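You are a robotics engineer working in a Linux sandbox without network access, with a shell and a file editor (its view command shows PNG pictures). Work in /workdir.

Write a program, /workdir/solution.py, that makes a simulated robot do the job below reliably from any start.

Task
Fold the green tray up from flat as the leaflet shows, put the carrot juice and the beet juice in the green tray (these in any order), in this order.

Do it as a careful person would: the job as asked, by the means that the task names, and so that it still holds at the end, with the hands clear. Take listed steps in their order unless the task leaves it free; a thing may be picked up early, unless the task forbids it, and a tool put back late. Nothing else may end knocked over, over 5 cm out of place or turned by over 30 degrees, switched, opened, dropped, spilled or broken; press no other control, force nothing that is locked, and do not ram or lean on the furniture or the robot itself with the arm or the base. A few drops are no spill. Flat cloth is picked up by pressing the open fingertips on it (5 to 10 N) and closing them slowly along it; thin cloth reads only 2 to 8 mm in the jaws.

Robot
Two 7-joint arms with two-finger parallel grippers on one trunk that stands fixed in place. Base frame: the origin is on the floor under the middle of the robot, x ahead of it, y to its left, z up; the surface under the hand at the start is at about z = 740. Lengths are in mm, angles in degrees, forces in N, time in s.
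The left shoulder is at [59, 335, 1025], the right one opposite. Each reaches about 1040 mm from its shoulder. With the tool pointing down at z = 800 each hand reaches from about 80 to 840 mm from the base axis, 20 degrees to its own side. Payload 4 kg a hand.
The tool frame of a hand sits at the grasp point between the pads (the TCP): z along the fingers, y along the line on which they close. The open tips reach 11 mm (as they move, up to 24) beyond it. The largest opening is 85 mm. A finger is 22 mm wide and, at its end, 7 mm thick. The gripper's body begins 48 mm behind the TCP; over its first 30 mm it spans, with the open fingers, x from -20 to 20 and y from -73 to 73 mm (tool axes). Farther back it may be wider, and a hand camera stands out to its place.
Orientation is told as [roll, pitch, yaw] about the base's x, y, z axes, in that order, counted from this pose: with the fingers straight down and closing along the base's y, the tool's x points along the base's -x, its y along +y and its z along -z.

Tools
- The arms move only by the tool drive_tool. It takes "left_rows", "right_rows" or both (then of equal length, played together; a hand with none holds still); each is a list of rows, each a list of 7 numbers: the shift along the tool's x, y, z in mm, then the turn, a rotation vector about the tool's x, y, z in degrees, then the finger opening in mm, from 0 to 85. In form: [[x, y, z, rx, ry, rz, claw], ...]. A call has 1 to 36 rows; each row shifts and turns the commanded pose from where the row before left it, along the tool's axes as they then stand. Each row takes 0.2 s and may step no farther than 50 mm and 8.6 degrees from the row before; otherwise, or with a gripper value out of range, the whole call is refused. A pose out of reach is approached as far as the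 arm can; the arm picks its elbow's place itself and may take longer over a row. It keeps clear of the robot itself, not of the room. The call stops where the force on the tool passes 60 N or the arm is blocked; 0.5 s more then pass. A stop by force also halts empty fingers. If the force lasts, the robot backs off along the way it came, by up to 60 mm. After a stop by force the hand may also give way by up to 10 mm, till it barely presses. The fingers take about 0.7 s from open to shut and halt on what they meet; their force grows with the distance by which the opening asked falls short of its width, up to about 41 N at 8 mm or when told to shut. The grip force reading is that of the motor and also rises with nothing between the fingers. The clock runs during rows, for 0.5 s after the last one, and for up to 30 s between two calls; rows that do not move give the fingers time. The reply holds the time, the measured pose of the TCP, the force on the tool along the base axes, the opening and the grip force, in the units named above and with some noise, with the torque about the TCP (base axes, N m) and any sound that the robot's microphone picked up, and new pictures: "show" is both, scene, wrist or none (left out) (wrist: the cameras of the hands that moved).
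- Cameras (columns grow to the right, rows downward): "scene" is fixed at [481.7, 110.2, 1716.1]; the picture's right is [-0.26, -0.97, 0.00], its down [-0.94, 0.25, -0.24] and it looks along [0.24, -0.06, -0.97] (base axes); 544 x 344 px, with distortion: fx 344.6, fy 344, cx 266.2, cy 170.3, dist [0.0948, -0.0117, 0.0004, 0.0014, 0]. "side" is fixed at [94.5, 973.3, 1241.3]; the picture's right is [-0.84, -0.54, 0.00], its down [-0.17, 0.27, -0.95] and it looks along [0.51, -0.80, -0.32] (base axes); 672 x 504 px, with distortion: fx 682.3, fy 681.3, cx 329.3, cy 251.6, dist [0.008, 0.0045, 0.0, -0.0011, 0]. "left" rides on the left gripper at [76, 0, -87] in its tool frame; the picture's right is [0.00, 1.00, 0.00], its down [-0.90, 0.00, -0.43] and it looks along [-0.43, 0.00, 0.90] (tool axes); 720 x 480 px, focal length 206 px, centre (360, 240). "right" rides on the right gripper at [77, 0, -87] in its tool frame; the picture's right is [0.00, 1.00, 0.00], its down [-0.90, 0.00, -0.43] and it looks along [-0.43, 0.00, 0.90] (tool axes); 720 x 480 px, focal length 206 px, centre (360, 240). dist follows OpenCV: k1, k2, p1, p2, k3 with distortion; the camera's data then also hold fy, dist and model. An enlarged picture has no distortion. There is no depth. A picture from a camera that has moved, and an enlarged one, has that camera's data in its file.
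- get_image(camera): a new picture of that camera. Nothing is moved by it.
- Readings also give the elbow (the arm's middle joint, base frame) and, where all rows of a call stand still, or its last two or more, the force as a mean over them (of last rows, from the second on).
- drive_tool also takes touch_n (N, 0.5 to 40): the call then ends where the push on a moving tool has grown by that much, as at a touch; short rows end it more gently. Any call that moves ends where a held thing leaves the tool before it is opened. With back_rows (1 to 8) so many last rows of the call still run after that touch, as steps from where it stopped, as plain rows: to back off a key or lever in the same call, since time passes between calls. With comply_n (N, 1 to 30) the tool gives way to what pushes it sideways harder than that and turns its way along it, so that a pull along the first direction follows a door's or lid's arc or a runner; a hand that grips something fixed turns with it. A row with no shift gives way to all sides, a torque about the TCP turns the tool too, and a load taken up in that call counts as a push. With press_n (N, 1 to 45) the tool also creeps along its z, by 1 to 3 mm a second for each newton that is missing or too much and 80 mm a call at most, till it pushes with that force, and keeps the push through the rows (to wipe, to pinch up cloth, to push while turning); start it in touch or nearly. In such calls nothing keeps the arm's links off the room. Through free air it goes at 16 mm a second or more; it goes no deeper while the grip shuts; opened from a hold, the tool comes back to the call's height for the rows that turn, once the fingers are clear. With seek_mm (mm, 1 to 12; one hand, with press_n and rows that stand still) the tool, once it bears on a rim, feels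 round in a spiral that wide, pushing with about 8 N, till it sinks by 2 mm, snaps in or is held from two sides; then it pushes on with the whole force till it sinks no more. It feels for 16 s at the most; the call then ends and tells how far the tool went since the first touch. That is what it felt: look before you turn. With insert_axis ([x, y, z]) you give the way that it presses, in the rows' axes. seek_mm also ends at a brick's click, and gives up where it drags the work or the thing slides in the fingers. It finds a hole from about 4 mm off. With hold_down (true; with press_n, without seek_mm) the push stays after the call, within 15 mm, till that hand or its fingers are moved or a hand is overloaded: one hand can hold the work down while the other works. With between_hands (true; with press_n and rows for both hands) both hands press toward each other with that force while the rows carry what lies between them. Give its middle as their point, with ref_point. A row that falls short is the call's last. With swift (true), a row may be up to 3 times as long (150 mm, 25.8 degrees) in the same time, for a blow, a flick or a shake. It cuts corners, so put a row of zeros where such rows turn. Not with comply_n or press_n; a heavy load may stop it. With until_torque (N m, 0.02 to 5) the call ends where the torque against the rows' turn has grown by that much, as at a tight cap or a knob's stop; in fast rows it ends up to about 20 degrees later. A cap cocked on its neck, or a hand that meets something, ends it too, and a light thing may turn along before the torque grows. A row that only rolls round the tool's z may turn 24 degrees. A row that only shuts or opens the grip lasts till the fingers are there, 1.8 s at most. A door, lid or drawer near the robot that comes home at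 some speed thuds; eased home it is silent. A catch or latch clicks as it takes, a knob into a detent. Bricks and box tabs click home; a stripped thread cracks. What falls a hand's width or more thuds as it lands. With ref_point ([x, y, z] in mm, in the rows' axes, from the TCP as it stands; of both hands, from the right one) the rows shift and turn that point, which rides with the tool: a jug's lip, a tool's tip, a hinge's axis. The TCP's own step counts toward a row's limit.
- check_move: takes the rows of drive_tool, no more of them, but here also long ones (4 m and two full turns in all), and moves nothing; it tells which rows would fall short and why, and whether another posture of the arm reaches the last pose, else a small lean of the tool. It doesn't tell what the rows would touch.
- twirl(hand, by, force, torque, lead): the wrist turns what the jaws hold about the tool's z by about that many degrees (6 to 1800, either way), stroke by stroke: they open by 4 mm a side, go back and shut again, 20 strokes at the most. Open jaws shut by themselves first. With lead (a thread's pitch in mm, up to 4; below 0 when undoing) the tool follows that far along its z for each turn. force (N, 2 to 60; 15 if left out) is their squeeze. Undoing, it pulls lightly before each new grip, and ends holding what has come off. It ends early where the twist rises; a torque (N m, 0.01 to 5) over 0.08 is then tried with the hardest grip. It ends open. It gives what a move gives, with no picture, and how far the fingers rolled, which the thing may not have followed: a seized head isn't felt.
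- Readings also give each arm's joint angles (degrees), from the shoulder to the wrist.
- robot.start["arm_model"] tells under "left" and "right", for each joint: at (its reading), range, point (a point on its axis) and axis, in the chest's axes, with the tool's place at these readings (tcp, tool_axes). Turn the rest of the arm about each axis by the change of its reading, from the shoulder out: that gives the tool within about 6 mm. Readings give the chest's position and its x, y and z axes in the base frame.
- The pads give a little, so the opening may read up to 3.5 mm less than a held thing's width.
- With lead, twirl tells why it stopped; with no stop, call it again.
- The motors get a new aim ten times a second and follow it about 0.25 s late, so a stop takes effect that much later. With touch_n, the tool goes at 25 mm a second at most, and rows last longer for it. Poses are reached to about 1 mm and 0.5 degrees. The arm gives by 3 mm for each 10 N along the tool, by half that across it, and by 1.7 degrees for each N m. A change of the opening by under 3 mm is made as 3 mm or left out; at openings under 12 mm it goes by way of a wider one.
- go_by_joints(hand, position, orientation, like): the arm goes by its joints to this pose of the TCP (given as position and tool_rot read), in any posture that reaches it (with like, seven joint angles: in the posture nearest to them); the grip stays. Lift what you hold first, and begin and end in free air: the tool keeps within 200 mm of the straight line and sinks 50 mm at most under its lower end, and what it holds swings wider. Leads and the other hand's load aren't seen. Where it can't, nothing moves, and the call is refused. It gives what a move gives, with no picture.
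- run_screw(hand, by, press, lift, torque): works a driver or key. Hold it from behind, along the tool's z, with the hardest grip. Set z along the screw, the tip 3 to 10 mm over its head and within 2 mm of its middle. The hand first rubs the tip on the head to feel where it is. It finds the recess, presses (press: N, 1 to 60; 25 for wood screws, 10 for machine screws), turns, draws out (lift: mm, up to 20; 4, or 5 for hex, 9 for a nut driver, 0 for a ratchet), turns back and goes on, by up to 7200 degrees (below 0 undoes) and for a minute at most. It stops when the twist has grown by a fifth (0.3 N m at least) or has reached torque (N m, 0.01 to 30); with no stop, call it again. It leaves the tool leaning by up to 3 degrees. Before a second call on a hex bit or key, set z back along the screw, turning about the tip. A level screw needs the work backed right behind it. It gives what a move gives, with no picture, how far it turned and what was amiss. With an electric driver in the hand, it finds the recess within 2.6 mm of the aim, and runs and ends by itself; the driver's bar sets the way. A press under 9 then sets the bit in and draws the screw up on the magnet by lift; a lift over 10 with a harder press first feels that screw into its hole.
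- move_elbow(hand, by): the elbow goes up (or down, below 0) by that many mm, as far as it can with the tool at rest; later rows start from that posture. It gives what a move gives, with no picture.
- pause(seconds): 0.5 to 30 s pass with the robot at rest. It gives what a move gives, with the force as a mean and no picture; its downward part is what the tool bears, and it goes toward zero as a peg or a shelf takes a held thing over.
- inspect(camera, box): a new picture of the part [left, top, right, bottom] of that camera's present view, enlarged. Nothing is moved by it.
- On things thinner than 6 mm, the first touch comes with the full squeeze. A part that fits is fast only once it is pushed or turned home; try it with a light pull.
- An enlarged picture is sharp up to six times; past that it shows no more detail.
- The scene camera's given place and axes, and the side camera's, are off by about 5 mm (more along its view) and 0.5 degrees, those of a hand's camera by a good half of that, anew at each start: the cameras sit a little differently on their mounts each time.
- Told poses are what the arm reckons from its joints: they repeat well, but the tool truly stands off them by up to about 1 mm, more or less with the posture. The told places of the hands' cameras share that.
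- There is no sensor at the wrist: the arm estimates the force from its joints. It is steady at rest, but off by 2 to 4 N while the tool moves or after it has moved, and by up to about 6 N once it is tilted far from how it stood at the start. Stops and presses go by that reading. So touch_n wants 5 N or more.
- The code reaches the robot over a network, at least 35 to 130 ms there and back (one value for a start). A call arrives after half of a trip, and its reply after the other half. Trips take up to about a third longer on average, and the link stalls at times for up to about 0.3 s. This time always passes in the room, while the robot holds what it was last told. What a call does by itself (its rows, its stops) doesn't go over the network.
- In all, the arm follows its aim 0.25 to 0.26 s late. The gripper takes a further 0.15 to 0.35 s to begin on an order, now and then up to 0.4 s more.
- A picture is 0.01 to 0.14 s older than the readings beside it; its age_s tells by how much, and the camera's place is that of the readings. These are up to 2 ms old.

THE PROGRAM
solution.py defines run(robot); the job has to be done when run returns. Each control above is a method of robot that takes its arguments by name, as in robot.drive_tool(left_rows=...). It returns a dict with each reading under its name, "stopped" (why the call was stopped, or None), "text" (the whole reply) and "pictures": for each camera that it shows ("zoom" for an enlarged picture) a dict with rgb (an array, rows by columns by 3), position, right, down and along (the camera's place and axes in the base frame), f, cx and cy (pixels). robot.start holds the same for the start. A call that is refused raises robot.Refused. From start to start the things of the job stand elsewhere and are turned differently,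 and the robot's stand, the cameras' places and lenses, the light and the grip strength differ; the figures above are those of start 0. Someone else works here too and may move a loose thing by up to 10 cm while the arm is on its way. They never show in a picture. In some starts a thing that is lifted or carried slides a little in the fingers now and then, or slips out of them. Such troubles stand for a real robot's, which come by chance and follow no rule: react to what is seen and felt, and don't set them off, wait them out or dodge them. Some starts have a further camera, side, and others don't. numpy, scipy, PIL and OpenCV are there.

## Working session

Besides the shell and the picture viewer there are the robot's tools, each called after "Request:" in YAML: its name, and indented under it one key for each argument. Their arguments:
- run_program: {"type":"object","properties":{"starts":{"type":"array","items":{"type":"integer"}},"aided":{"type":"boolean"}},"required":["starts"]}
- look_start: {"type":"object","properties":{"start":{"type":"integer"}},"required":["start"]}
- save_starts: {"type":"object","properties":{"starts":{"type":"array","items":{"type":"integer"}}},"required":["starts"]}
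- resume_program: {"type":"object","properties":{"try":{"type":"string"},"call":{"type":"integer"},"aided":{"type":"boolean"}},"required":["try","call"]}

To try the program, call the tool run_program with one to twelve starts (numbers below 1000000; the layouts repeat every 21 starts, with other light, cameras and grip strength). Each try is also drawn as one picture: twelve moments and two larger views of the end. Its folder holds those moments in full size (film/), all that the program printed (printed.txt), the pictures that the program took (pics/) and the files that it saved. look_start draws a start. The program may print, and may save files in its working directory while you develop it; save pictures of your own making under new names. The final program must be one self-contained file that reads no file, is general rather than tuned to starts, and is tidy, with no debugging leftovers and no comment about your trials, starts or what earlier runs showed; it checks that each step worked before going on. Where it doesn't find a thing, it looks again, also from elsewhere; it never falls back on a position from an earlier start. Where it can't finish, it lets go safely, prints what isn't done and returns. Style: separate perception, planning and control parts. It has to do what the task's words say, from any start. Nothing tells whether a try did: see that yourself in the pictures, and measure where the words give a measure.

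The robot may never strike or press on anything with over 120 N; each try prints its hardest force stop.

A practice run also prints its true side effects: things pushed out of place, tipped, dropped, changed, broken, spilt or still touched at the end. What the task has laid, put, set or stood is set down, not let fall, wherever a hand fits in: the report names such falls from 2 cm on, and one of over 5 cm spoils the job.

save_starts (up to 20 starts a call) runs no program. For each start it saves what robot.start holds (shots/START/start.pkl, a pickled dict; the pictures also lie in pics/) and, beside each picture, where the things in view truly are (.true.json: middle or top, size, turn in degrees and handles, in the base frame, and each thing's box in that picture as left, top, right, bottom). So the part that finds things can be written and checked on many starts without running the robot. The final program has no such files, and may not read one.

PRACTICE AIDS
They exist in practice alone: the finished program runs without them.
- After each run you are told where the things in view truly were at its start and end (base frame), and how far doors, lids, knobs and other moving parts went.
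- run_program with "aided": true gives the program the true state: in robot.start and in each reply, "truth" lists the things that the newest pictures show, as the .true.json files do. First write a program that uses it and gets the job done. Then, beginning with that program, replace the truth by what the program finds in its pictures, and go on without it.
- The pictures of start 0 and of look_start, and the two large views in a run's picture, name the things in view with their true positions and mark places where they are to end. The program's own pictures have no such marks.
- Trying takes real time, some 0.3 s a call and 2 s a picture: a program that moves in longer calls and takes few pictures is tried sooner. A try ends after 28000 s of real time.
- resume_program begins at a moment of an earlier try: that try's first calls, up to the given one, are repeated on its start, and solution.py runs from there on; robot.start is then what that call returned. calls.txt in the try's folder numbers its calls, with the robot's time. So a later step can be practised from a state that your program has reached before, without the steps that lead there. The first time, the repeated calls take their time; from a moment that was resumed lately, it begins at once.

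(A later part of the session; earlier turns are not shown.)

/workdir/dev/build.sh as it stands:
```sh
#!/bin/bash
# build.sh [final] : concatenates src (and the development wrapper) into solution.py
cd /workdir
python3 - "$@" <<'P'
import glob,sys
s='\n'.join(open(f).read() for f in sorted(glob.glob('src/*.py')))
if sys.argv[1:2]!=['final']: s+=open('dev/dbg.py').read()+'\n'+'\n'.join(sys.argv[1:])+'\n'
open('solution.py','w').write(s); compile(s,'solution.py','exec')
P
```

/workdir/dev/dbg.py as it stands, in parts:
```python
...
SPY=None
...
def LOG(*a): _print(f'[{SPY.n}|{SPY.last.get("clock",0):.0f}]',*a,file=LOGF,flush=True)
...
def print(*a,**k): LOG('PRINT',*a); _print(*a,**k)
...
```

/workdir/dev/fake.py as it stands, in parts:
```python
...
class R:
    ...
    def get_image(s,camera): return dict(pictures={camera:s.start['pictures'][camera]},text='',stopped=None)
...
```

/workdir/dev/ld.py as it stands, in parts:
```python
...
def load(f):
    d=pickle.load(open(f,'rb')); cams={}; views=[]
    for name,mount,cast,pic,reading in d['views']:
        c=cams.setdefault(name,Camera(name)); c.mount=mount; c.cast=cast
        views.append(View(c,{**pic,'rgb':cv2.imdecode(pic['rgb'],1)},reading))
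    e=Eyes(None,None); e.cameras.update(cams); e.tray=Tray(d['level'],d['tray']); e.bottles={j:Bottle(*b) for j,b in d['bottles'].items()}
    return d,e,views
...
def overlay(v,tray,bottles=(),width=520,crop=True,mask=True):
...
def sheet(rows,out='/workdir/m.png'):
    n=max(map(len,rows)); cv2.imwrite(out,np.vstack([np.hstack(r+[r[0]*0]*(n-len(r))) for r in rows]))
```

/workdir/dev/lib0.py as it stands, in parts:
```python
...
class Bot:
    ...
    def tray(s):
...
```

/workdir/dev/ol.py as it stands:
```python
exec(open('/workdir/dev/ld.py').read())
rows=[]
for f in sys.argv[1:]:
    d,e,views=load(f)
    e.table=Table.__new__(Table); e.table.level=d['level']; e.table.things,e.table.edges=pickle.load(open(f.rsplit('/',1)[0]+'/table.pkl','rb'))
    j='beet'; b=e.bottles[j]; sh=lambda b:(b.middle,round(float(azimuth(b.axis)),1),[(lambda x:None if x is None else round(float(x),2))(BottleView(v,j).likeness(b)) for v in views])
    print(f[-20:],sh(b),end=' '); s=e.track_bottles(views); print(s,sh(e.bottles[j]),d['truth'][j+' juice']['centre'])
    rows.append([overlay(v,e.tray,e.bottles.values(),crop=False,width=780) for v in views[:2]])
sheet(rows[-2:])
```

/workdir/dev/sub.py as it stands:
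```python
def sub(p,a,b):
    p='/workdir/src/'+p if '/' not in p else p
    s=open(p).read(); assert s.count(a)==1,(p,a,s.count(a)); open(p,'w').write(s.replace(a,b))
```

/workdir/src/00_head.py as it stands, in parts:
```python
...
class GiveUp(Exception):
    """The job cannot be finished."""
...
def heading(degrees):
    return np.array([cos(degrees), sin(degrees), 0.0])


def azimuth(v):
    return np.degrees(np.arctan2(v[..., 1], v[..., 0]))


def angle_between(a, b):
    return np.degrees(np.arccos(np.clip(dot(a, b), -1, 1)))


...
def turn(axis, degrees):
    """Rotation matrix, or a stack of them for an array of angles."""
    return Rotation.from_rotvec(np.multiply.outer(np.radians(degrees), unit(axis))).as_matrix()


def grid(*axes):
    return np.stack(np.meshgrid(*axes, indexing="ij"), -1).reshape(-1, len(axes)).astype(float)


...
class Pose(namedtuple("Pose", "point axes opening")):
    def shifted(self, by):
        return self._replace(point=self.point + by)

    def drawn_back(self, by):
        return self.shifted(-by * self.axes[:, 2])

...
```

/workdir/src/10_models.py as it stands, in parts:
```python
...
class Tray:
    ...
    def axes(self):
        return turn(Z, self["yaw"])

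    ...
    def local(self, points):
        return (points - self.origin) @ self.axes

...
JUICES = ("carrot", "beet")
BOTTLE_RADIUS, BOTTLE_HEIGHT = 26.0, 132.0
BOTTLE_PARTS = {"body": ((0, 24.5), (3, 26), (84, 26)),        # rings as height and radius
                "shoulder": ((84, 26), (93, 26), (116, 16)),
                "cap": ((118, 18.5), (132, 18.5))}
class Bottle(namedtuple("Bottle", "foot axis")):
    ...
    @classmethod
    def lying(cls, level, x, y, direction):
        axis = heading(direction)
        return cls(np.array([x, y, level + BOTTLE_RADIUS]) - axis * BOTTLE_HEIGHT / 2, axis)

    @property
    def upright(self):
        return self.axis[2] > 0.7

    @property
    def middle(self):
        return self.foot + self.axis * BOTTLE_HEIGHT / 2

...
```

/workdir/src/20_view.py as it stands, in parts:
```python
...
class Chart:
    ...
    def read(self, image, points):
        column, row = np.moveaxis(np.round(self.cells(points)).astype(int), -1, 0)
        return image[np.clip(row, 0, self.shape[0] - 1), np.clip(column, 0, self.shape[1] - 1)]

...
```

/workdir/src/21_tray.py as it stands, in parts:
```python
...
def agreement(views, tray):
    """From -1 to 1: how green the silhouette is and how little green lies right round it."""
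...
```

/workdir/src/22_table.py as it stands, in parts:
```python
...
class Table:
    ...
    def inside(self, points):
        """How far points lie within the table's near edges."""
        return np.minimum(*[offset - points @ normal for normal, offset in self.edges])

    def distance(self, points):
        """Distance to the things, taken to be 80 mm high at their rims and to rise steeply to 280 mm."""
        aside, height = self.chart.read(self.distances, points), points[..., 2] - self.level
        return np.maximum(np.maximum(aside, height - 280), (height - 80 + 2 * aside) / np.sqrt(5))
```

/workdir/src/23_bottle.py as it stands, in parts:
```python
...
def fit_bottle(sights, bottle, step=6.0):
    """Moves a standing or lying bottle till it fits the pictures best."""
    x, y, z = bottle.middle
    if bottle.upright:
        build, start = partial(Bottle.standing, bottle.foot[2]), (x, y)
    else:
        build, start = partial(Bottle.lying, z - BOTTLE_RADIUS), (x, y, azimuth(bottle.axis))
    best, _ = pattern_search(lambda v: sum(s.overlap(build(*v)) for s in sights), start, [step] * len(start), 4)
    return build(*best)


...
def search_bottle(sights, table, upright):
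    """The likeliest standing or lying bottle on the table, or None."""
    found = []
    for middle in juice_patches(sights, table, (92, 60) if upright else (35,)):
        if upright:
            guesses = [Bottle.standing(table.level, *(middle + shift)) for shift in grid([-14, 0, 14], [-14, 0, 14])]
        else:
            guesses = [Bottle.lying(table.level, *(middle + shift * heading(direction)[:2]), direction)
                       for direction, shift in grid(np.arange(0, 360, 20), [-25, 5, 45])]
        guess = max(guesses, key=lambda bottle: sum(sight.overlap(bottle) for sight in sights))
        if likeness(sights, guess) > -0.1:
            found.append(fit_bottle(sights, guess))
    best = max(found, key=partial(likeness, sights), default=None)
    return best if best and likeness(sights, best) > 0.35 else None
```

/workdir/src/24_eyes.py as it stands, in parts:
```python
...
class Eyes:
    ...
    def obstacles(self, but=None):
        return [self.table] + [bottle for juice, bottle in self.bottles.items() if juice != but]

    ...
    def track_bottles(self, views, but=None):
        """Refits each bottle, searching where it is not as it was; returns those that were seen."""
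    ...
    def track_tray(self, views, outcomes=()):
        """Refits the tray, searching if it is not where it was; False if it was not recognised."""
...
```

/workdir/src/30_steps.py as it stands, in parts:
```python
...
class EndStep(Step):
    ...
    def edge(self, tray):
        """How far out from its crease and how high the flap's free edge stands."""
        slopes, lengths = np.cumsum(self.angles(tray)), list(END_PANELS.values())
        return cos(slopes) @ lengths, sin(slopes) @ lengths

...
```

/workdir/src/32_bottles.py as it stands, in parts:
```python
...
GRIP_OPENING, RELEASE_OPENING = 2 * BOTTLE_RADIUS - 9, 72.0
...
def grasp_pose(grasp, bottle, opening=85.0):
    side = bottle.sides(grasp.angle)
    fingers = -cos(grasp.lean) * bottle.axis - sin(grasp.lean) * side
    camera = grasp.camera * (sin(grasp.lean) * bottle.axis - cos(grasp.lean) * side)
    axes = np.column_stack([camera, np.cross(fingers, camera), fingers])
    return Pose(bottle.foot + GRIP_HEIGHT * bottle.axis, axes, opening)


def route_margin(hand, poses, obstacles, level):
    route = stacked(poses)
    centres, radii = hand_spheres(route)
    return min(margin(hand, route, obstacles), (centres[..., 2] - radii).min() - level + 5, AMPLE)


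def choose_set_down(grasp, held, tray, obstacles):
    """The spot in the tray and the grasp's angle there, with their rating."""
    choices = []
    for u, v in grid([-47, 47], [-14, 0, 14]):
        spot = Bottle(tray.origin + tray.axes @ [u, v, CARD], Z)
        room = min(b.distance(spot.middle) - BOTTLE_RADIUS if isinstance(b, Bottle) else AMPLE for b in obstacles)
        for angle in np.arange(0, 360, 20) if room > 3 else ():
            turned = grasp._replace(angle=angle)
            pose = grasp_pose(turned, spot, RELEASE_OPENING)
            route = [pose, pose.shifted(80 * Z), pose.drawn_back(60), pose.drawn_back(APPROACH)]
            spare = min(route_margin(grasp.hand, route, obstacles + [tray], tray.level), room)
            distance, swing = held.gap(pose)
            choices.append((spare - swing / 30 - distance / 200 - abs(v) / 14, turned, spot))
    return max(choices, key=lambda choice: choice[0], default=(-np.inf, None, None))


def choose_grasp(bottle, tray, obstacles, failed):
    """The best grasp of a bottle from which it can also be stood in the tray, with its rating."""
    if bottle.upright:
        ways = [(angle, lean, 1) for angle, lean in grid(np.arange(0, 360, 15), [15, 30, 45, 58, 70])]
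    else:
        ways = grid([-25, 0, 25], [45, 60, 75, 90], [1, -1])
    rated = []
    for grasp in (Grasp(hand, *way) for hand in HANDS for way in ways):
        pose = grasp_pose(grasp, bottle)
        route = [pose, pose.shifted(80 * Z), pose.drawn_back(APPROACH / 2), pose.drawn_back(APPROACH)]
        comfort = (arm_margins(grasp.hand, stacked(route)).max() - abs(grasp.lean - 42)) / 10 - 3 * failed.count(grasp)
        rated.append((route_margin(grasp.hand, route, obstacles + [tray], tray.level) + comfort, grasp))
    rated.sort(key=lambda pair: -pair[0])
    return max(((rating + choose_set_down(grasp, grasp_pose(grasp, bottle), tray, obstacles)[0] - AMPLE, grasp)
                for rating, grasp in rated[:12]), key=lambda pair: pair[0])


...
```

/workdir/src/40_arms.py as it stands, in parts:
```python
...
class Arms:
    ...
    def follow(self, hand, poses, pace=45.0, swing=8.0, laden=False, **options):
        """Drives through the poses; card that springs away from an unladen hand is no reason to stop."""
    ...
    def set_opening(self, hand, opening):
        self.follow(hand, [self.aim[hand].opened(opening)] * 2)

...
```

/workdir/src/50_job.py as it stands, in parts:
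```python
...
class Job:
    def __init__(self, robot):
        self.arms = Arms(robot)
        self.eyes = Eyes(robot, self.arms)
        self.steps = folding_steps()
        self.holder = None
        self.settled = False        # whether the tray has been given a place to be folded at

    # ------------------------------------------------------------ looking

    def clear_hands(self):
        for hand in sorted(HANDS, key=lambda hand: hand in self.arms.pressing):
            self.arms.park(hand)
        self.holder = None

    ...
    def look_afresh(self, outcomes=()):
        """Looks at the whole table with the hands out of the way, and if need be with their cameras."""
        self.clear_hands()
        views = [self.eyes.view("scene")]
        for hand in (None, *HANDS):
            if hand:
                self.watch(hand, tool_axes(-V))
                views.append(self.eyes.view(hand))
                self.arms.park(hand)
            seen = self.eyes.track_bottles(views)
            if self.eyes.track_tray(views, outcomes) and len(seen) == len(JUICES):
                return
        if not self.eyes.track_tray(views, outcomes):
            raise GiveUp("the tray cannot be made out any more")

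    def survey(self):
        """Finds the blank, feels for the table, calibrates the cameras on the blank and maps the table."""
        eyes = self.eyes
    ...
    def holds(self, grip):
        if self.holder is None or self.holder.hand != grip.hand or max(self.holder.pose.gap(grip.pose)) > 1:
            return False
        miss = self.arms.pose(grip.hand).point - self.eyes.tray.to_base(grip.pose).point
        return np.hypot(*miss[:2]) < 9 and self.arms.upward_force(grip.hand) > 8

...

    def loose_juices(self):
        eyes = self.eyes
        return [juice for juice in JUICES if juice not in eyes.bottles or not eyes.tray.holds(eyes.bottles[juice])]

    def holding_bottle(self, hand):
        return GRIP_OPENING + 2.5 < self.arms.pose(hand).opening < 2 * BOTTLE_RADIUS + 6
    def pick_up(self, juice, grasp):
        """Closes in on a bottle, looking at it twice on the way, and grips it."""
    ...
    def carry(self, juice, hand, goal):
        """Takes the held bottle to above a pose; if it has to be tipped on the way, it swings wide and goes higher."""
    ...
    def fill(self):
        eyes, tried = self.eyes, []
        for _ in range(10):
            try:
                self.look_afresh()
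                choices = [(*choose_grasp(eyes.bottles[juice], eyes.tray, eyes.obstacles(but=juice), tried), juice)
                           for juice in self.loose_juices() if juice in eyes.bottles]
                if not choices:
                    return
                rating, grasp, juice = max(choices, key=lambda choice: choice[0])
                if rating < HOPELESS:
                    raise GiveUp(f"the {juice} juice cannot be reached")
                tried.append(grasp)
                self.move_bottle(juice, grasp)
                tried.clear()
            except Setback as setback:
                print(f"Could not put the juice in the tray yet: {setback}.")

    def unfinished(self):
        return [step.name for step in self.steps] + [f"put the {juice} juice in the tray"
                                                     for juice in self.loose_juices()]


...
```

Request:
resume_program:
  try: "053_start45"
  call: 449

```text
start 45: the program ran to its end; ended at 780 s after 1 calls; force stops 0; side effects: gift beet is still touched; picture: runs/055_start45/film.png
truly, at the start (base frame, mm): green tray middle [623.0, 99.0, 741.0], turned 95.0 degrees; carrot juice middle [794.0, 194.0, 806.0], turned -31.0 degrees; green tray inside top [619.0, 99.0, 742.0], turned 95.0 degrees; beet juice middle [860.0, 27.0, 806.0], turned 107.0 degrees; green tray right inner wall middle [608.0, 272.0, 741.0], turned to -0.0 degrees (shut 90.0, open 0.0); juicing bowl middle [640.0, -229.0, 776.0], turned 0.0 degrees; green tray right wall top middle [611.0, 244.0, 741.0], turned to -0.0 degrees (shut 90.0, open 0.0); green tray right back ear middle [533.0, 205.0, 741.0], turned to -0.0 degrees (shut 90.0, open 0.0); green tray right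 outer wall middle [613.0, 216.0, 741.0], turned to 0.0 degrees (shut 90.0, open 0.0); wiper cage middle [575.0, -363.0, 765.0], turned -90.0 degrees; green tray left inner wall middle [637.0, -73.0, 741.0], turned to -0.0 degrees (shut 90.0, open 0.0); green tray left back ear middle [552.0, -20.0, 741.0], turned to 0.0 degrees (shut 90.0, open 0.0); green tray left wall top middle [635.0, -46.0, 741.0], turned to -0.0 degrees (shut 90.0, open 0.0); green tray right front ear middle [694.0, 218.0, 741.0], turned to -0.0 degrees (shut 90.0, open 0.0); green tray left outer wall middle [633.0, -17.0, 741.0], turned to 0.0 degrees (shut 90.0, open 0.0); cone strainer middle [706.0, -362.0, 768.0], turned -90.0 degrees
truly, at the end (base frame, mm): green tray middle [554.0, 78.0, 741.0], turned 90.0 degrees; carrot juice middle [553.0, 124.0, 808.0], turned -40.0 degrees; green tray inside top [550.0, 78.0, 742.0], turned 90.0 degrees; beet juice middle [646.0, -5.0, 884.0], turned 112.0 degrees; green tray left wall top middle [555.0, -10.0, 793.0], turned to 88.3 degrees (shut 90.0, open 0.0); green tray left front ear middle [586.0, -10.0, 766.0], turned to 89.5 degrees (shut 90.0, open 0.0); green tray left inner wall middle [555.0, -8.0, 768.0], turned to 90.9 degrees (shut 90.0, open 0.0); green tray front wall middle [611.0, 79.0, 767.0], turned to 89.4 degrees (shut 90.0, open 0.0); green tray left outer wall middle [555.0, -13.0, 767.0], turned to 89.5 degrees (shut 90.0, open 0.0); green tray left back ear middle [523.0, -10.0, 765.0], turned to 89.5 degrees (shut 90.0, open 0.0); green tray back wall middle [499.0, 78.0, 767.0], turned to 90.6 degrees (shut 90.0, open 0.0); green tray right wall top middle [554.0, 167.0, 793.0], turned to 88.5 degrees (shut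 90.0, open 0.0); green tray right front ear middle [586.0, 167.0, 766.0], turned to 89.5 degrees (shut 90.0, open 0.0); green tray right inner wall middle [554.0, 164.0, 768.0], turned to 90.7 degrees (shut 90.0, open 0.0); green tray right outer wall middle [554.0, 169.0, 767.0], turned to 89.5 degrees (shut 90.0, open 0.0); juicing bowl middle [640.0, -229.0, 776.0], turned 0.0 degrees
truly, parts that move: green tray right inner wall turns from 90 (shut) to 0 (open) degrees: -0 at the start, -0 to 90.7 on the way, 90.7 at the end; green tray right wall top turns from 90 (shut) to 0 (open) degrees: -0 at the start, -0 to 88.5 on the way, 88.5 at the end; green tray right back ear turns from 90 (shut) to 0 (open) degrees: -0 at the start, -0 to -0 on the way, -0 at the end; green tray right outer wall turns from 90 (shut) to 0 (open) degrees: 0 at the start, 0 to 89.5 on the way, 89.5 at the end; green tray left inner wall turns from 90 (shut) to 0 (open) degrees: -0 at the start, -0 to 90.9 on the way, 90.9 at the end; green tray left back ear turns from 90 (shut) to 0 (open) degrees: 0 at the start, 0 to 89.5 on the way, 89.5 at the end; green tray left wall top turns from 90 (shut) to 0 (open) degrees: -0 at the start, -0 to 88.3 on the way, 88.3 at the end; green tray right front ear turns from 90 (shut) to 0 (open) degrees: -0 at the start, -0 to 89.5 on the way, 89.5 at the end
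[646.6, -5.7, 908.5] [-0.5, 45.0, -60.3] [460.1, -295.2, 1150.0] [5.8, 73.1, -29.2, 24.7, -16.0, 95.5, 102.0]
```

Request:
resume_program:
  try: "053_start45"
  call: 452

```text
start 45: the program ran to its end; ended at 784 s after 1 calls; force stops 0; side effects: none; picture: runs/056_start45/film.png
truly, at the start (base frame, mm): green tray middle [623.0, 99.0, 741.0], turned 95.0 degrees; carrot juice middle [794.0, 194.0, 806.0], turned -31.0 degrees; green tray inside top [619.0, 99.0, 742.0], turned 95.0 degrees; beet juice middle [860.0, 27.0, 806.0], turned 107.0 degrees; green tray right inner wall middle [608.0, 272.0, 741.0], turned to -0.0 degrees (shut 90.0, open 0.0); juicing bowl middle [640.0, -229.0, 776.0], turned 0.0 degrees; green tray right wall top middle [611.0, 244.0, 741.0], turned to -0.0 degrees (shut 90.0, open 0.0); green tray right back ear middle [533.0, 205.0, 741.0], turned to -0.0 degrees (shut 90.0, open 0.0); green tray right outer wall middle [613.0, 216.0, 741.0], turned to 0.0 degrees (shut 90.0, open 0.0); wiper cage middle [575.0, -363.0, 765.0], turned -90.0 degrees; green tray left inner wall middle [637.0, -73.0, 741.0], turned to -0.0 degrees (shut 90.0, open 0.0); green tray left back ear middle [552.0, -20.0, 741.0], turned to 0.0 degrees (shut 90.0, open 0.0); green tray left wall top middle [635.0, -46.0, 741.0], turned to -0.0 degrees (shut 90.0, open 0.0); green tray right front ear middle [694.0, 218.0, 741.0], turned to -0.0 degrees (shut 90.0, open 0.0); green tray left outer wall middle [633.0, -17.0, 741.0], turned to 0.0 degrees (shut 90.0, open 0.0); cone strainer middle [706.0, -362.0, 768.0], turned -90.0 degrees
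truly, at the end (base frame, mm): green tray middle [463.0, 122.0, 741.0], turned 61.0 degrees; carrot juice middle [496.0, 148.0, 808.0], turned -63.0 degrees; green tray inside top [459.0, 124.0, 742.0], turned 61.0 degrees; beet juice middle [798.0, 197.0, 766.0], turned -146.0 degrees; green tray front wall middle [512.0, 95.0, 767.0], turned to 90.0 degrees (shut 90.0, open 0.0); juicing bowl middle [640.0, -229.0, 776.0], turned 0.0 degrees; green tray left wall top middle [419.0, 45.0, 793.0], turned to 88.4 degrees (shut 90.0, open 0.0); green tray right wall top middle [506.0, 199.0, 793.0], turned to 88.5 degrees (shut 90.0, open 0.0); green tray left inner wall middle [421.0, 47.0, 768.0], turned to 90.9 degrees (shut 90.0, open 0.0); green tray left outer wall middle [418.0, 43.0, 767.0], turned to 89.5 degrees (shut 90.0, open 0.0); green tray right inner wall middle [505.0, 197.0, 768.0], turned to 90.7 degrees (shut 90.0, open 0.0); green tray right outer wall middle [507.0, 201.0, 767.0], turned to 89.5 degrees (shut 90.0, open 0.0); green tray back wall middle [414.0, 149.0, 767.0], turned to 90.6 degrees (shut 90.0, open 0.0); card tray leaflet middle [1037.0, 39.0, 873.0], turned -88.0 degrees; cone strainer middle [706.0, -362.0, 768.0], turned -90.0 degrees; wiper cage middle [575.0, -363.0, 765.0], turned -90.0 degrees
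truly, parts that move: green tray right inner wall turns from 90 (shut) to 0 (open) degrees: -0 at the start, -0 to 90.7 on the way, 90.7 at the end; green tray right wall top turns from 90 (shut) to 0 (open) degrees: -0 at the start, -0 to 88.5 on the way, 88.5 at the end; green tray right back ear turns from 90 (shut) to 0 (open) degrees: -0 at the start, -0 to -0 on the way, -0 at the end; green tray right outer wall turns from 90 (shut) to 0 (open) degrees: 0 at the start, 0 to 89.5 on the way, 89.5 at the end; green tray left inner wall turns from 90 (shut) to 0 (open) degrees: -0 at the start, -0 to 90.9 on the way, 90.9 at the end; green tray left back ear turns from 90 (shut) to 0 (open) degrees: 0 at the start, 0 to 0 on the way, 0 at the end; green tray left wall top turns from 90 (shut) to 0 (open) degrees: -0 at the start, -0 to 88.4 on the way, 88.4 at the end; green tray right front ear turns from 90 (shut) to 0 (open) degrees: -0 at the start, -0 to -0 on the way, -0 at the end
[667.9, -1.3, 907.1] [0.6, 45.0, -59.9] [470.1, -259.2, 1085.0] [10.7, 82.2, -28.7, 1.2, -16.2, 107.5, 98.6]
```

Request:
resume_program:
  try: "053_start45"
  call: 451

```text
start 45: the program ran to its end; ended at 783 s after 1 calls; force stops 0; side effects: none; picture: runs/057_start45/film.png
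truly, at the start (base frame, mm): green tray middle [623.0, 99.0, 741.0], turned 95.0 degrees; carrot juice middle [794.0, 194.0, 806.0], turned -31.0 degrees; green tray inside top [619.0, 99.0, 742.0], turned 95.0 degrees; beet juice middle [860.0, 27.0, 806.0], turned 107.0 degrees; green tray right inner wall middle [608.0, 272.0, 741.0], turned to -0.0 degrees (shut 90.0, open 0.0); juicing bowl middle [640.0, -229.0, 776.0], turned 0.0 degrees; green tray right wall top middle [611.0, 244.0, 741.0], turned to -0.0 degrees (shut 90.0, open 0.0); green tray right back ear middle [533.0, 205.0, 741.0], turned to -0.0 degrees (shut 90.0, open 0.0); green tray right outer wall middle [613.0, 216.0, 741.0], turned to 0.0 degrees (shut 90.0, open 0.0); wiper cage middle [575.0, -363.0, 765.0], turned -90.0 degrees; green tray left inner wall middle [637.0, -73.0, 741.0], turned to -0.0 degrees (shut 90.0, open 0.0); green tray left back ear middle [552.0, -20.0, 741.0], turned to 0.0 degrees (shut 90.0, open 0.0); green tray left wall top middle [635.0, -46.0, 741.0], turned to -0.0 degrees (shut 90.0, open 0.0); green tray right front ear middle [694.0, 218.0, 741.0], turned to -0.0 degrees (shut 90.0, open 0.0); green tray left outer wall middle [633.0, -17.0, 741.0], turned to 0.0 degrees (shut 90.0, open 0.0); cone strainer middle [706.0, -362.0, 768.0], turned -90.0 degrees
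truly, at the end (base frame, mm): green tray middle [463.0, 122.0, 741.0], turned 61.0 degrees; carrot juice middle [496.0, 148.0, 808.0], turned -63.0 degrees; green tray inside top [459.0, 124.0, 742.0], turned 61.0 degrees; beet juice middle [723.0, 147.0, 766.0], turned 34.0 degrees; green tray front wall middle [512.0, 95.0, 767.0], turned to 90.0 degrees (shut 90.0, open 0.0); juicing bowl middle [640.0, -229.0, 776.0], turned 0.0 degrees; green tray left wall top middle [419.0, 45.0, 793.0], turned to 88.4 degrees (shut 90.0, open 0.0); green tray right wall top middle [506.0, 199.0, 793.0], turned to 88.5 degrees (shut 90.0, open 0.0); green tray left inner wall middle [421.0, 47.0, 768.0], turned to 90.9 degrees (shut 90.0, open 0.0); green tray right inner wall middle [505.0, 197.0, 768.0], turned to 90.7 degrees (shut 90.0, open 0.0); green tray left outer wall middle [418.0, 43.0, 767.0], turned to 89.5 degrees (shut 90.0, open 0.0); green tray right outer wall middle [507.0, 201.0, 767.0], turned to 89.5 degrees (shut 90.0, open 0.0); green tray back wall middle [414.0, 149.0, 767.0], turned to 90.6 degrees (shut 90.0, open 0.0); card tray leaflet middle [1037.0, 39.0, 873.0], turned -88.0 degrees; cone strainer middle [706.0, -362.0, 768.0], turned -90.0 degrees; wiper cage middle [575.0, -363.0, 765.0], turned -90.0 degrees
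truly, parts that move: green tray right inner wall turns from 90 (shut) to 0 (open) degrees: -0 at the start, -0 to 90.7 on the way, 90.7 at the end; green tray right wall top turns from 90 (shut) to 0 (open) degrees: -0 at the start, -0 to 88.5 on the way, 88.5 at the end; green tray right back ear turns from 90 (shut) to 0 (open) degrees: -0 at the start, -0 to -0 on the way, -0 at the end; green tray right outer wall turns from 90 (shut) to 0 (open) degrees: 0 at the start, 0 to 89.5 on the way, 89.5 at the end; green tray left inner wall turns from 90 (shut) to 0 (open) degrees: -0 at the start, -0 to 90.9 on the way, 90.9 at the end; green tray left back ear turns from 90 (shut) to 0 (open) degrees: 0 at the start, 0 to 0 on the way, 0 at the end; green tray left wall top turns from 90 (shut) to 0 (open) degrees: -0 at the start, -0 to 88.4 on the way, 88.4 at the end; green tray right front ear turns from 90 (shut) to 0 (open) degrees: -0 at the start, -0 to -0 on the way, -0 at the end
[665.7, 5.0, 899.6] [0.2, 45.1, -59.9] [470.2, -254.9, 1081.1] [11.2, 82.8, -28.7, 1.2, -16.2, 107.1, 98.6]
```

Request:
resume_program:
  try: "053_start45"
  call: 450

```text
start 45: the program ran to its end; ended at 782 s after 1 calls; force stops 0; side effects: gift beet is still touched; picture: runs/058_start45/film.png
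truly, at the start (base frame, mm): green tray middle [623.0, 99.0, 741.0], turned 95.0 degrees; carrot juice middle [794.0, 194.0, 806.0], turned -31.0 degrees; green tray inside top [619.0, 99.0, 742.0], turned 95.0 degrees; beet juice middle [860.0, 27.0, 806.0], turned 107.0 degrees; green tray right inner wall middle [608.0, 272.0, 741.0], turned to -0.0 degrees (shut 90.0, open 0.0); juicing bowl middle [640.0, -229.0, 776.0], turned 0.0 degrees; green tray right wall top middle [611.0, 244.0, 741.0], turned to -0.0 degrees (shut 90.0, open 0.0); green tray right back ear middle [533.0, 205.0, 741.0], turned to -0.0 degrees (shut 90.0, open 0.0); green tray right outer wall middle [613.0, 216.0, 741.0], turned to 0.0 degrees (shut 90.0, open 0.0); wiper cage middle [575.0, -363.0, 765.0], turned -90.0 degrees; green tray left inner wall middle [637.0, -73.0, 741.0], turned to -0.0 degrees (shut 90.0, open 0.0); green tray left back ear middle [552.0, -20.0, 741.0], turned to 0.0 degrees (shut 90.0, open 0.0); green tray left wall top middle [635.0, -46.0, 741.0], turned to -0.0 degrees (shut 90.0, open 0.0); green tray right front ear middle [694.0, 218.0, 741.0], turned to -0.0 degrees (shut 90.0, open 0.0); green tray left outer wall middle [633.0, -17.0, 741.0], turned to 0.0 degrees (shut 90.0, open 0.0); cone strainer middle [706.0, -362.0, 768.0], turned -90.0 degrees
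truly, at the end (base frame, mm): green tray middle [554.0, 78.0, 741.0], turned 90.0 degrees; carrot juice middle [553.0, 124.0, 808.0], turned -40.0 degrees; green tray inside top [550.0, 78.0, 742.0], turned 90.0 degrees; beet juice middle [665.0, 5.0, 875.0], turned 112.0 degrees; green tray left wall top middle [555.0, -10.0, 793.0], turned to 88.3 degrees (shut 90.0, open 0.0); green tray front wall middle [611.0, 79.0, 767.0], turned to 89.4 degrees (shut 90.0, open 0.0); green tray left inner wall middle [555.0, -8.0, 768.0], turned to 90.9 degrees (shut 90.0, open 0.0); green tray left outer wall middle [555.0, -13.0, 767.0], turned to 89.5 degrees (shut 90.0, open 0.0); green tray right wall top middle [554.0, 167.0, 793.0], turned to 88.5 degrees (shut 90.0, open 0.0); green tray back wall middle [499.0, 78.0, 767.0], turned to 90.6 degrees (shut 90.0, open 0.0); green tray right inner wall middle [554.0, 164.0, 768.0], turned to 90.7 degrees (shut 90.0, open 0.0); green tray right outer wall middle [554.0, 169.0, 767.0], turned to 89.5 degrees (shut 90.0, open 0.0); juicing bowl middle [640.0, -229.0, 776.0], turned 0.0 degrees; card tray leaflet middle [1037.0, 39.0, 873.0], turned -88.0 degrees; cone strainer middle [706.0, -362.0, 768.0], turned -90.0 degrees; wiper cage middle [575.0, -363.0, 765.0], turned -90.0 degrees
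truly, parts that move: green tray right inner wall turns from 90 (shut) to 0 (open) degrees: -0 at the start, -0 to 90.7 on the way, 90.7 at the end; green tray right wall top turns from 90 (shut) to 0 (open) degrees: -0 at the start, -0 to 88.5 on the way, 88.5 at the end; green tray right back ear turns from 90 (shut) to 0 (open) degrees: -0 at the start, -0 to -0 on the way, -0 at the end; green tray right outer wall turns from 90 (shut) to 0 (open) degrees: 0 at the start, 0 to 89.5 on the way, 89.5 at the end; green tray left inner wall turns from 90 (shut) to 0 (open) degrees: -0 at the start, -0 to 90.9 on the way, 90.9 at the end; green tray left back ear turns from 90 (shut) to 0 (open) degrees: 0 at the start, 0 to 0 on the way, 0 at the end; green tray left wall top turns from 90 (shut) to 0 (open) degrees: -0 at the start, -0 to 88.3 on the way, 88.3 at the end; green tray right front ear turns from 90 (shut) to 0 (open) degrees: -0 at the start, -0 to -0 on the way, -0 at the end
[665.6, 4.8, 899.7] [0.2, 45.1, -59.9] [470.1, -255.2, 1081.0] [11.2, 82.8, -28.7, 1.2, -16.2, 107.1, 98.7]
```

```bash
cd /workdir; ls runs/052_start45/*tray.pkl | tr '\n' ' '; cat > dev/oa.py <<'E'
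exec(open('/workdir/dev/ld.py').read())
rows=[]
for f in sys.argv[1:]:
    d,e,views=load(f); e.track_tray(views); v=views[0]
    print(f,e.tray.place,d['truth']['green tray']['centre'],agreement([v],e.tray),v.camera.cast)
    a=overlay(v,e.tray,e.bottles.values(),width=520); raw=overlay(v,e.tray,width=520,mask=False)
    v.picture={**v.picture,'rgb':np.repeat(((v.card+1)*127).astype(np.uint8)[...,None],3,2)}
    rows.append([raw,a,overlay(v,e.tray,width=520)])
sheet(rows)
E
python3 dev/oa.py $(ls runs/052_start45/*tray.pkl | sed -n '2p;$p')
```

```text
runs/052_start45/look_004_tray.pkl runs/052_start45/look_028_tray.pkl runs/052_start45/look_043_tray.pkl runs/052_start45/look_053_tray.pkl runs/052_start45/look_070_tray.pkl runs/052_start45/look_080_tray.pkl runs/052_start45/look_028_tray.pkl [556.9  77.4 -89.8] [554.0, 78.0, 741.0] 0.8631415 [ 0.  0. -0.]
runs/052_start45/look_080_tray.pkl [556.8  77.6 -90.2] [554.0, 78.0, 741.0] 0.61428565 [ 0.  0. -0.]
```

View /workdir/m.png

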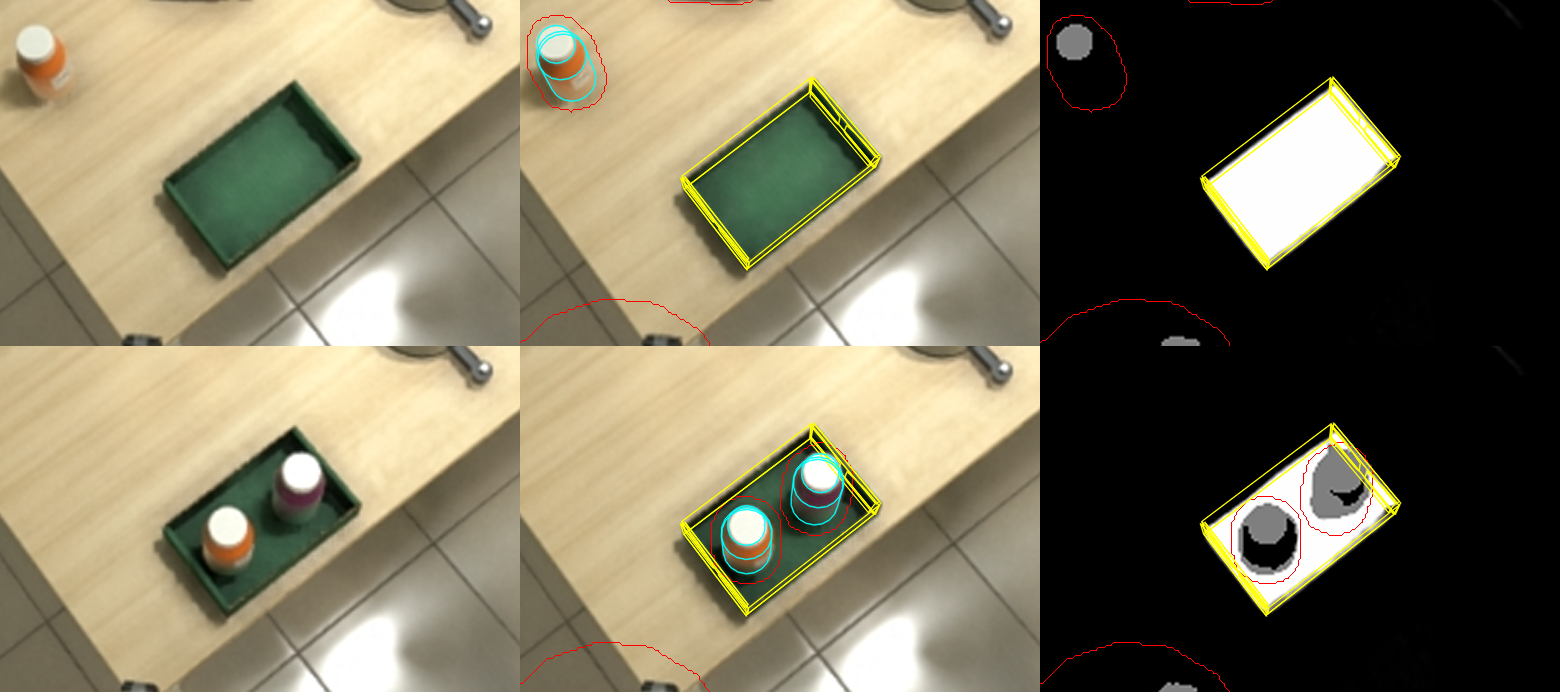

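```bash
cd /workdir; cat > /tmp/e.py <<'E'
exec(open('/workdir/dev/sub.py').read())
sub('32_bottles.py','''def choose_set_down(grasp''','''def standing_room(spot, obstacles):
    """How far a bottle at a spot would stand from the other one and from the table's edge."""
    return min(thing.distance(spot.middle) if isinstance(thing, Bottle) else thing.inside(spot.foot)
               for thing in obstacles) - BOTTLE_RADIUS


def choose_set_down(grasp''')
sub('32_bottles.py','''        room = min(b.distance(spot.middle) - BOTTLE_RADIUS if isinstance(b, Bottle) else AMPLE for b in obstacles)
''','''        room = standing_room(spot, obstacles)
''')
sub('32_bottles.py','[45, 60, 75, 90]','[45, 60, 75, 87]')
sub('50_job.py','''        self.settled = False        # whether the tray has been given a place to be folded at
''','''        self.settled = False        # whether the tray has been given a place to be folded at
        self.filled = []            # the juices that stood in the tray at the last look
''')
sub('50_job.py','''        """Looks at the whole table with the hands out of the way, and if need be with their cameras."""
''','''        """Looks at the whole table from above, and if need be from the hands; returns the juices that were seen."""
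''')
sub('50_job.py','''            seen = self.eyes.track_bottles(views)
            if self.eyes.track_tray(views, outcomes) and len(seen) == len(JUICES):
                return
        if not self.eyes.track_tray(views, outcomes):
            raise GiveUp("the tray cannot be made out any more")
''','''            seen = self.eyes.track_bottles(views)
            found = self.eyes.track_tray(views, outcomes)
            if found and len(seen) == len(JUICES):
                break
        if not found:
            raise GiveUp("the tray cannot be made out any more")
        return seen
''')
sub('50_job.py','''    def loose_juices(self):
        eyes = self.eyes
        return [juice for juice in JUICES if juice not in eyes.bottles or not eyes.tray.holds(eyes.bottles[juice])]

''','')
sub('50_job.py','''                self.look_afresh()
                choices = [(*choose_grasp(eyes.bottles[juice], eyes.tray, eyes.obstacles(but=juice), tried), juice)
                           for juice in self.loose_juices() if juice in eyes.bottles]
''','''                self.filled = []
                seen = self.look_afresh()
                self.filled = [juice for juice in seen if eyes.tray.holds(eyes.bottles[juice])]
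                choices = [(*choose_grasp(eyes.bottles[juice], eyes.tray, eyes.obstacles(but=juice), tried), juice)
                           for juice in seen if juice not in self.filled]
''')
sub('50_job.py','''for juice in self.loose_juices()]''','''for juice in JUICES if juice not in self.filled]''')
E
python3 /tmp/e.py; cat > dev/e_loop.py <<'E'
SAVE=False
def EDIT(s):
    a=s.arms; e=s.eyes; s.fill(); rng=np.random.default_rng(SEED)
    for i in range(CYCLES):
        j=JUICES[i%2]; s.look_afresh(); b=e.bottles[j]; obs=e.obstacles(but=j); ok=False; bad=[]
        for _ in range(6):
            g=choose_grasp(b,e.tray,obs,bad)[1]; bad+=[g]*5
            for _ in range(1500):
                foot=np.array([rng.uniform(550,860),rng.uniform(-200,300),a.level]); d=rng.uniform(0,360)
                if MODE=='wall':
                    u=np.sign(e.tray.local(b.foot)[0])*rng.uniform(10,70); foot=e.tray.origin+e.tray.axes@[u,rng.uniform(32,78),0]; d=0
                    goal=grasp_pose(g,Bottle(foot,Z),GRIP_OPENING); ok=True; break
                pts=foot+np.outer([0,80,160],heading(d))
                if e.table.inside(pts).min()<70 or e.table.distance(pts+20*Z).min()<55 or e.tray.distance(pts+20*Z).min()<60 or np.abs(e.tray.local(pts)[:,1]).min()<60: continue
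                g2=g._replace(angle=g.angle+rng.uniform(-70,70))
                goal=grasp_pose(g2,Bottle(foot,Z),GRIP_OPENING); rim=foot+24*heading(d); R=turn(np.cross(Z,heading(d)),26)
                tip=Pose(rim+R@(goal.point-rim)+2*Z,R@goal.axes,GRIP_OPENING)
                if route_margin(g.hand,[goal,goal.shifted(80*Z),tip,tip.drawn_back(120)],obs+[e.tray],a.level)>4: ok=True; break
            if ok: break
        if not ok: LOG('no case'); continue
        try:
            s.pick_up(j,g); s.carry(j,g.hand,goal)
            if MODE!='wall': a.follow(g.hand,[goal.shifted(2*Z),tip],8,4)
            a.set_opening(g.hand,85); a.follow(g.hand,[a.aim[g.hand].drawn_back(120)],20); a.robot.pause(seconds=8)
        except Setback as x: LOG('harness',x); a.set_opening(g.hand,85)
        s.clear_hands(); a.robot.get_image(camera='scene'); t=SPY.truth[j+' juice']; LOG('CASE',i,j,t['centre'],e.tray.local(np.array(t['centre'])),'tilt',t['tilt'],'dir',round(d))
        try: s.fill()
        except GiveUp as x: LOG('GIVEUP',x)
        s.clear_hands(); a.robot.get_image(camera='scene'); LOG('RESULT',[(e.tray.local(np.array(SPY.truth[k+' juice']['centre'])).round(),SPY.truth[k+' juice']['tilt']) for k in JUICES],s.filled,e.tray.place)
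        if len(s.filled)<2: break
    raise SystemExit
E
dev/build.sh "RESUME=('042_start45/look_319_tray.pkl',16)" "$(cat dev/e_loop.py)" "SEED=2;CYCLES=14;MODE='top'"; awk 'length>120' src/*.py
```

```text
(no output)
```

Request:
resume_program:
  try: "042_start45"
  call: 316
  aided: true

```text
start 45: the program ran to its end; ended at 940 s after 202 calls; force stops 0; side effects: none; picture: runs/059_start45/film.png
truly, at the start (base frame, mm): green tray middle [623.0, 99.0, 741.0], turned 95.0 degrees; carrot juice middle [794.0, 194.0, 806.0], turned -31.0 degrees; green tray inside top [619.0, 99.0, 742.0], turned 95.0 degrees; beet juice middle [860.0, 27.0, 806.0], turned 107.0 degrees; green tray right inner wall middle [608.0, 272.0, 741.0], turned to -0.0 degrees (shut 90.0, open 0.0); juicing bowl middle [640.0, -229.0, 776.0], turned 0.0 degrees; green tray right wall top middle [611.0, 244.0, 741.0], turned to -0.0 degrees (shut 90.0, open 0.0); green tray right back ear middle [533.0, 205.0, 741.0], turned to -0.0 degrees (shut 90.0, open 0.0); green tray right outer wall middle [613.0, 216.0, 741.0], turned to 0.0 degrees (shut 90.0, open 0.0); wiper cage middle [575.0, -363.0, 765.0], turned -90.0 degrees; green tray left inner wall middle [637.0, -73.0, 741.0], turned to -0.0 degrees (shut 90.0, open 0.0); green tray left back ear middle [552.0, -20.0, 741.0], turned to 0.0 degrees (shut 90.0, open 0.0); green tray left wall top middle [635.0, -46.0, 741.0], turned to -0.0 degrees (shut 90.0, open 0.0); green tray right front ear middle [694.0, 218.0, 741.0], turned to -0.0 degrees (shut 90.0, open 0.0); green tray left outer wall middle [633.0, -17.0, 741.0], turned to 0.0 degrees (shut 90.0, open 0.0); cone strainer middle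 [706.0, -362.0, 768.0], turned -90.0 degrees
truly, at the end (base frame, mm): green tray middle [554.0, 78.0, 741.0], turned 90.0 degrees; carrot juice middle [669.0, 7.0, 788.0], turned 74.0 degrees; green tray inside top [550.0, 78.0, 742.0], turned 90.0 degrees; beet juice middle [555.0, 31.0, 808.0], turned 112.0 degrees; wiper cage middle [575.0, -363.0, 765.0], turned -90.0 degrees; green tray right wall top middle [554.0, 167.0, 793.0], turned to 88.5 degrees (shut 90.0, open 0.0); green tray right outer wall middle [554.0, 169.0, 767.0], turned to 89.5 degrees (shut 90.0, open 0.0); green tray right inner wall middle [554.0, 164.0, 768.0], turned to 90.7 degrees (shut 90.0, open 0.0); green tray back wall middle [499.0, 78.0, 767.0], turned to 90.6 degrees (shut 90.0, open 0.0); juicing bowl middle [640.0, -229.0, 776.0], turned 0.0 degrees; cone strainer middle [706.0, -362.0, 768.0], turned -90.0 degrees; motor base middle [615.0, -602.0, 822.0], turned -90.0 degrees; green tray front wall middle [610.0, 79.0, 767.0], turned to 89.8 degrees (shut 90.0, open 0.0); green tray left wall top middle [555.0, -10.0, 793.0], turned to 88.3 degrees (shut 90.0, open 0.0); juice beaker middle [735.0, -477.0, 788.0], turned -90.0 degrees; green tray left outer wall middle [555.0, -13.0, 767.0], turned to 89.5 degrees (shut 90.0, open 0.0)
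truly, parts that move: green tray right inner wall turns from 90 (shut) to 0 (open) degrees: -0 at the start, -0 to 90.7 on the way, 90.7 at the end; green tray right wall top turns from 90 (shut) to 0 (open) degrees: -0 at the start, -0 to 88.5 on the way, 88.5 at the end; green tray right back ear turns from 90 (shut) to 0 (open) degrees: -0 at the start, -0 to 89.5 on the way, 89.5 at the end; green tray right outer wall turns from 90 (shut) to 0 (open) degrees: 0 at the start, 0 to 89.5 on the way, 89.5 at the end; green tray left inner wall turns from 90 (shut) to 0 (open) degrees: -0 at the start, -0 to 90.9 on the way, 90.9 at the end; green tray left back ear turns from 90 (shut) to 0 (open) degrees: 0 at the start, 0 to 89.5 on the way, 89.5 at the end; green tray left wall top turns from 90 (shut) to 0 (open) degrees: -0 at the start, -0 to 88.3 on the way, 88.3 at the end; green tray right front ear turns from 90 (shut) to 0 (open) degrees: -0 at the start, -0 to 89.5 on the way, 89.5 at the end
Could not put the juice in the tray yet: it is not where it was.
Could not put the juice in the tray yet: it is not where it was.
Could not put the juice in the tray yet: it is not where it was.
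Could not put the juice in the tray yet: it is not where it was.
Could not put the juice in the tray yet: it is not where it was.
Could not put the juice in the tray yet: it is not where it was.
Could not put the juice in the tray yet: it is not where it was.
Could not put the juice in the tray yet: it is not where it was.
Could not put the juice in the tray yet: it is not where it was.
Could not put the juice in the tray yet: it is not where it was.
```

```bash
cd /workdir; grep -v " tray \| bottle \|grip\|placed\|feel\|held\|camera=1)" runs/059_start45/log.txt | sed 's/np.float64//g; s/array//g' | cut -c1-150 | tail -70
```

```text
[82|704] CASE 0 carrot [669.0, 7.0, 788.0] [ 70.4 112.7  47.7] tilt 66 dir 228
[83|704] pick carrot Grasp(hand='left', angle=(0.0), lean=(75.0), camera=(-1.0))
[94|731] pick carrot Grasp(hand='right', angle=(0.0), lean=(75.0), camera=(-1.0))
[105|756] pick carrot Grasp(hand='left', angle=(0.0), lean=(75.0), camera=(1.0))
[119|774] pick carrot Grasp(hand='left', angle=(0.0), lean=(75.0), camera=(-1.0))
[130|801] pick carrot Grasp(hand='right', angle=(0.0), lean=(75.0), camera=(-1.0))
[144|829] pick carrot Grasp(hand='left', angle=(0.0), lean=(87.0), camera=(1.0))
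[158|848] pick carrot Grasp(hand='left', angle=(0.0), lean=(75.0), camera=(-1.0))
[169|874] pick carrot Grasp(hand='right', angle=(0.0), lean=(75.0), camera=(-1.0))
[180|899] pick carrot Grasp(hand='right', angle=(0.0), lean=(75.0), camera=(1.0))
[190|912] pick carrot Grasp(hand='left', angle=(0.0), lean=(75.0), camera=(-1.0))
[201|940] RESULT [(([ 72., 112.,  48.]), 66), (([47., -2., 68.]), 0)] ['beet'] [556.7  77.7 -89.5]
[202|940] end [556.7  77.7 -89.5] err[ 2.7 -0.3  0.5] FW=88/91 BW=88/90 LFE=90/90 LBE=90/90 LOW=90/90 LWT=87/88 LIW=92/91 RFE=90/90 RBE=90/90 ROW=90/9
```

```bash
cd /workdir; cat > /tmp/e.py <<'E'
exec(open('/workdir/dev/sub.py').read())
sub('10_models.py','''    def lying(cls, level, x, y, direction):
        axis = heading(direction)
        return cls(np.array([x, y, level + BOTTLE_RADIUS]) - axis * BOTTLE_HEIGHT / 2, axis)

    @property
    def upright(self):
        return self.axis[2] > 0.7
''','''    def lying(cls, level, x, y, direction, rise=0.0):
        """Flat on the table, or propped on something with its cap end risen by an angle."""
        rise = np.clip(rise, -50, 70)
        axis = cos(rise) * heading(direction) + sin(rise) * Z
        afloat = cls(np.array([x, y, 0]) - axis * BOTTLE_HEIGHT / 2, axis)
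        return cls(afloat.foot + (level - afloat.level) * Z, axis)

    @property
    def upright(self):
        return self.axis[2] > 0.99

    @property
    def level(self):
        """The height of its lowest point."""
        return self.foot[2] + min(height * self.axis[2] - radius * np.hypot(*self.axis[:2])
                                  for rings in BOTTLE_PARTS.values() for height, radius in rings)
''')
sub('23_bottle.py','''    x, y, z = bottle.middle
    if bottle.upright:
        build, start = partial(Bottle.standing, bottle.foot[2]), (x, y)
    else:
        build, start = partial(Bottle.lying, z - BOTTLE_RADIUS), (x, y, azimuth(bottle.axis))
''','''    build, start = partial(Bottle.standing, bottle.level), bottle.middle[:2]
    if not bottle.upright:
        build = partial(Bottle.lying, bottle.level)
        start = (*start, azimuth(bottle.axis), 90 - angle_between(bottle.axis, Z))
''')
sub('23_bottle.py','''heading(direction)[:2]), direction)
                       for direction, shift in grid(np.arange(0, 360, 20), [-25, 5, 45])]''','''heading(direction)[:2]), direction, rise)
                       for direction, shift, rise in grid(np.arange(0, 360, 20), [-25, 5, 45], [0, 30])]''')
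sub('50_job.py','''            if found and len(seen) == len(JUICES):
''','''            if found and len(seen) == len(JUICES) and all(bottle.upright for bottle in self.eyes.bottles.values()):
''')
E
python3 /tmp/e.py; python3 dev/ol.py $(ls runs/046_start45/look_1[3-7]*_bottle.pkl) 2>&1| sed 's/array//g' | cut -c1-200;  dev/build.sh "RESUME=('042_start45/look_319_tray.pkl',16)"; awk 'length>120' src/*.py
```

```text
/look_132_bottle.pkl (([814.5, -40.5, 766.3]), -120.0, [0.99]) ['carrot', 'beet'] (([813. , -37.5, 768.8]), -120.0, [1.0]) [816.0, -40.0, 765.0]
/look_137_bottle.pkl (([813. , -38.2, 766.3]), -118.5, [0.9, 0.86]) ['carrot', 'beet'] (([814.9, -37.1, 767.8]), -118.9, [0.85, 0.88]) [816.0, -40.0, 765.0]
/look_140_bottle.pkl (([814.5, -39. , 766.3]), -119.2, [0.6, 0.62]) ['carrot', 'beet'] (([816.8, -37.5, 767.5]), -120.0, [0.51, 0.62]) [816.0, -40.0, 765.0]
/look_146_bottle.pkl (([556.8,  30.5, 966.3]), 0.0, [-0.0, None]) ['carrot'] (([556.8,  30.5, 966.3]), 0.0, [-0.0, None]) [776.0, -29.0, 983.0]
/look_159_bottle.pkl (([815.6, -39. , 766.3]), -120.0, [0.93]) ['carrot', 'beet'] (([814.9, -36. , 766.3]), -121.9, [1.0]) [817.0, -37.0, 765.0]
/look_164_bottle.pkl (([814.9, -36. , 766.3]), -121.9, [0.94, 0.83]) ['carrot', 'beet'] (([818.6, -33. , 769. ]), -120.4, [0.69, 0.85]) [817.0, -37.0, 765.0]
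/look_167_bottle.pkl (([816. , -36. , 766.3]), -120.4, [0.5, 0.63]) ['carrot', 'beet'] (([817.9, -33.3, 768.2]), -120.4, [0.38, 0.64]) [817.0, -37.0, 765.0]
/look_173_bottle.pkl (([816. , -36. , 766.3]), -120.4, [1.0]) ['carrot', 'beet'] (([815.6, -35.6, 767.7]), -121.9, [1.0]) [817.0, -37.0, 765.0]
/look_178_bottle.pkl (([815.2, -36. , 766.3]), -122.6, [0.88, 0.81]) ['carrot', 'beet'] (([817.5, -36.7, 767. ]), -121.9, [0.9, 0.86]) [817.0, -37.0, 765.0]
```

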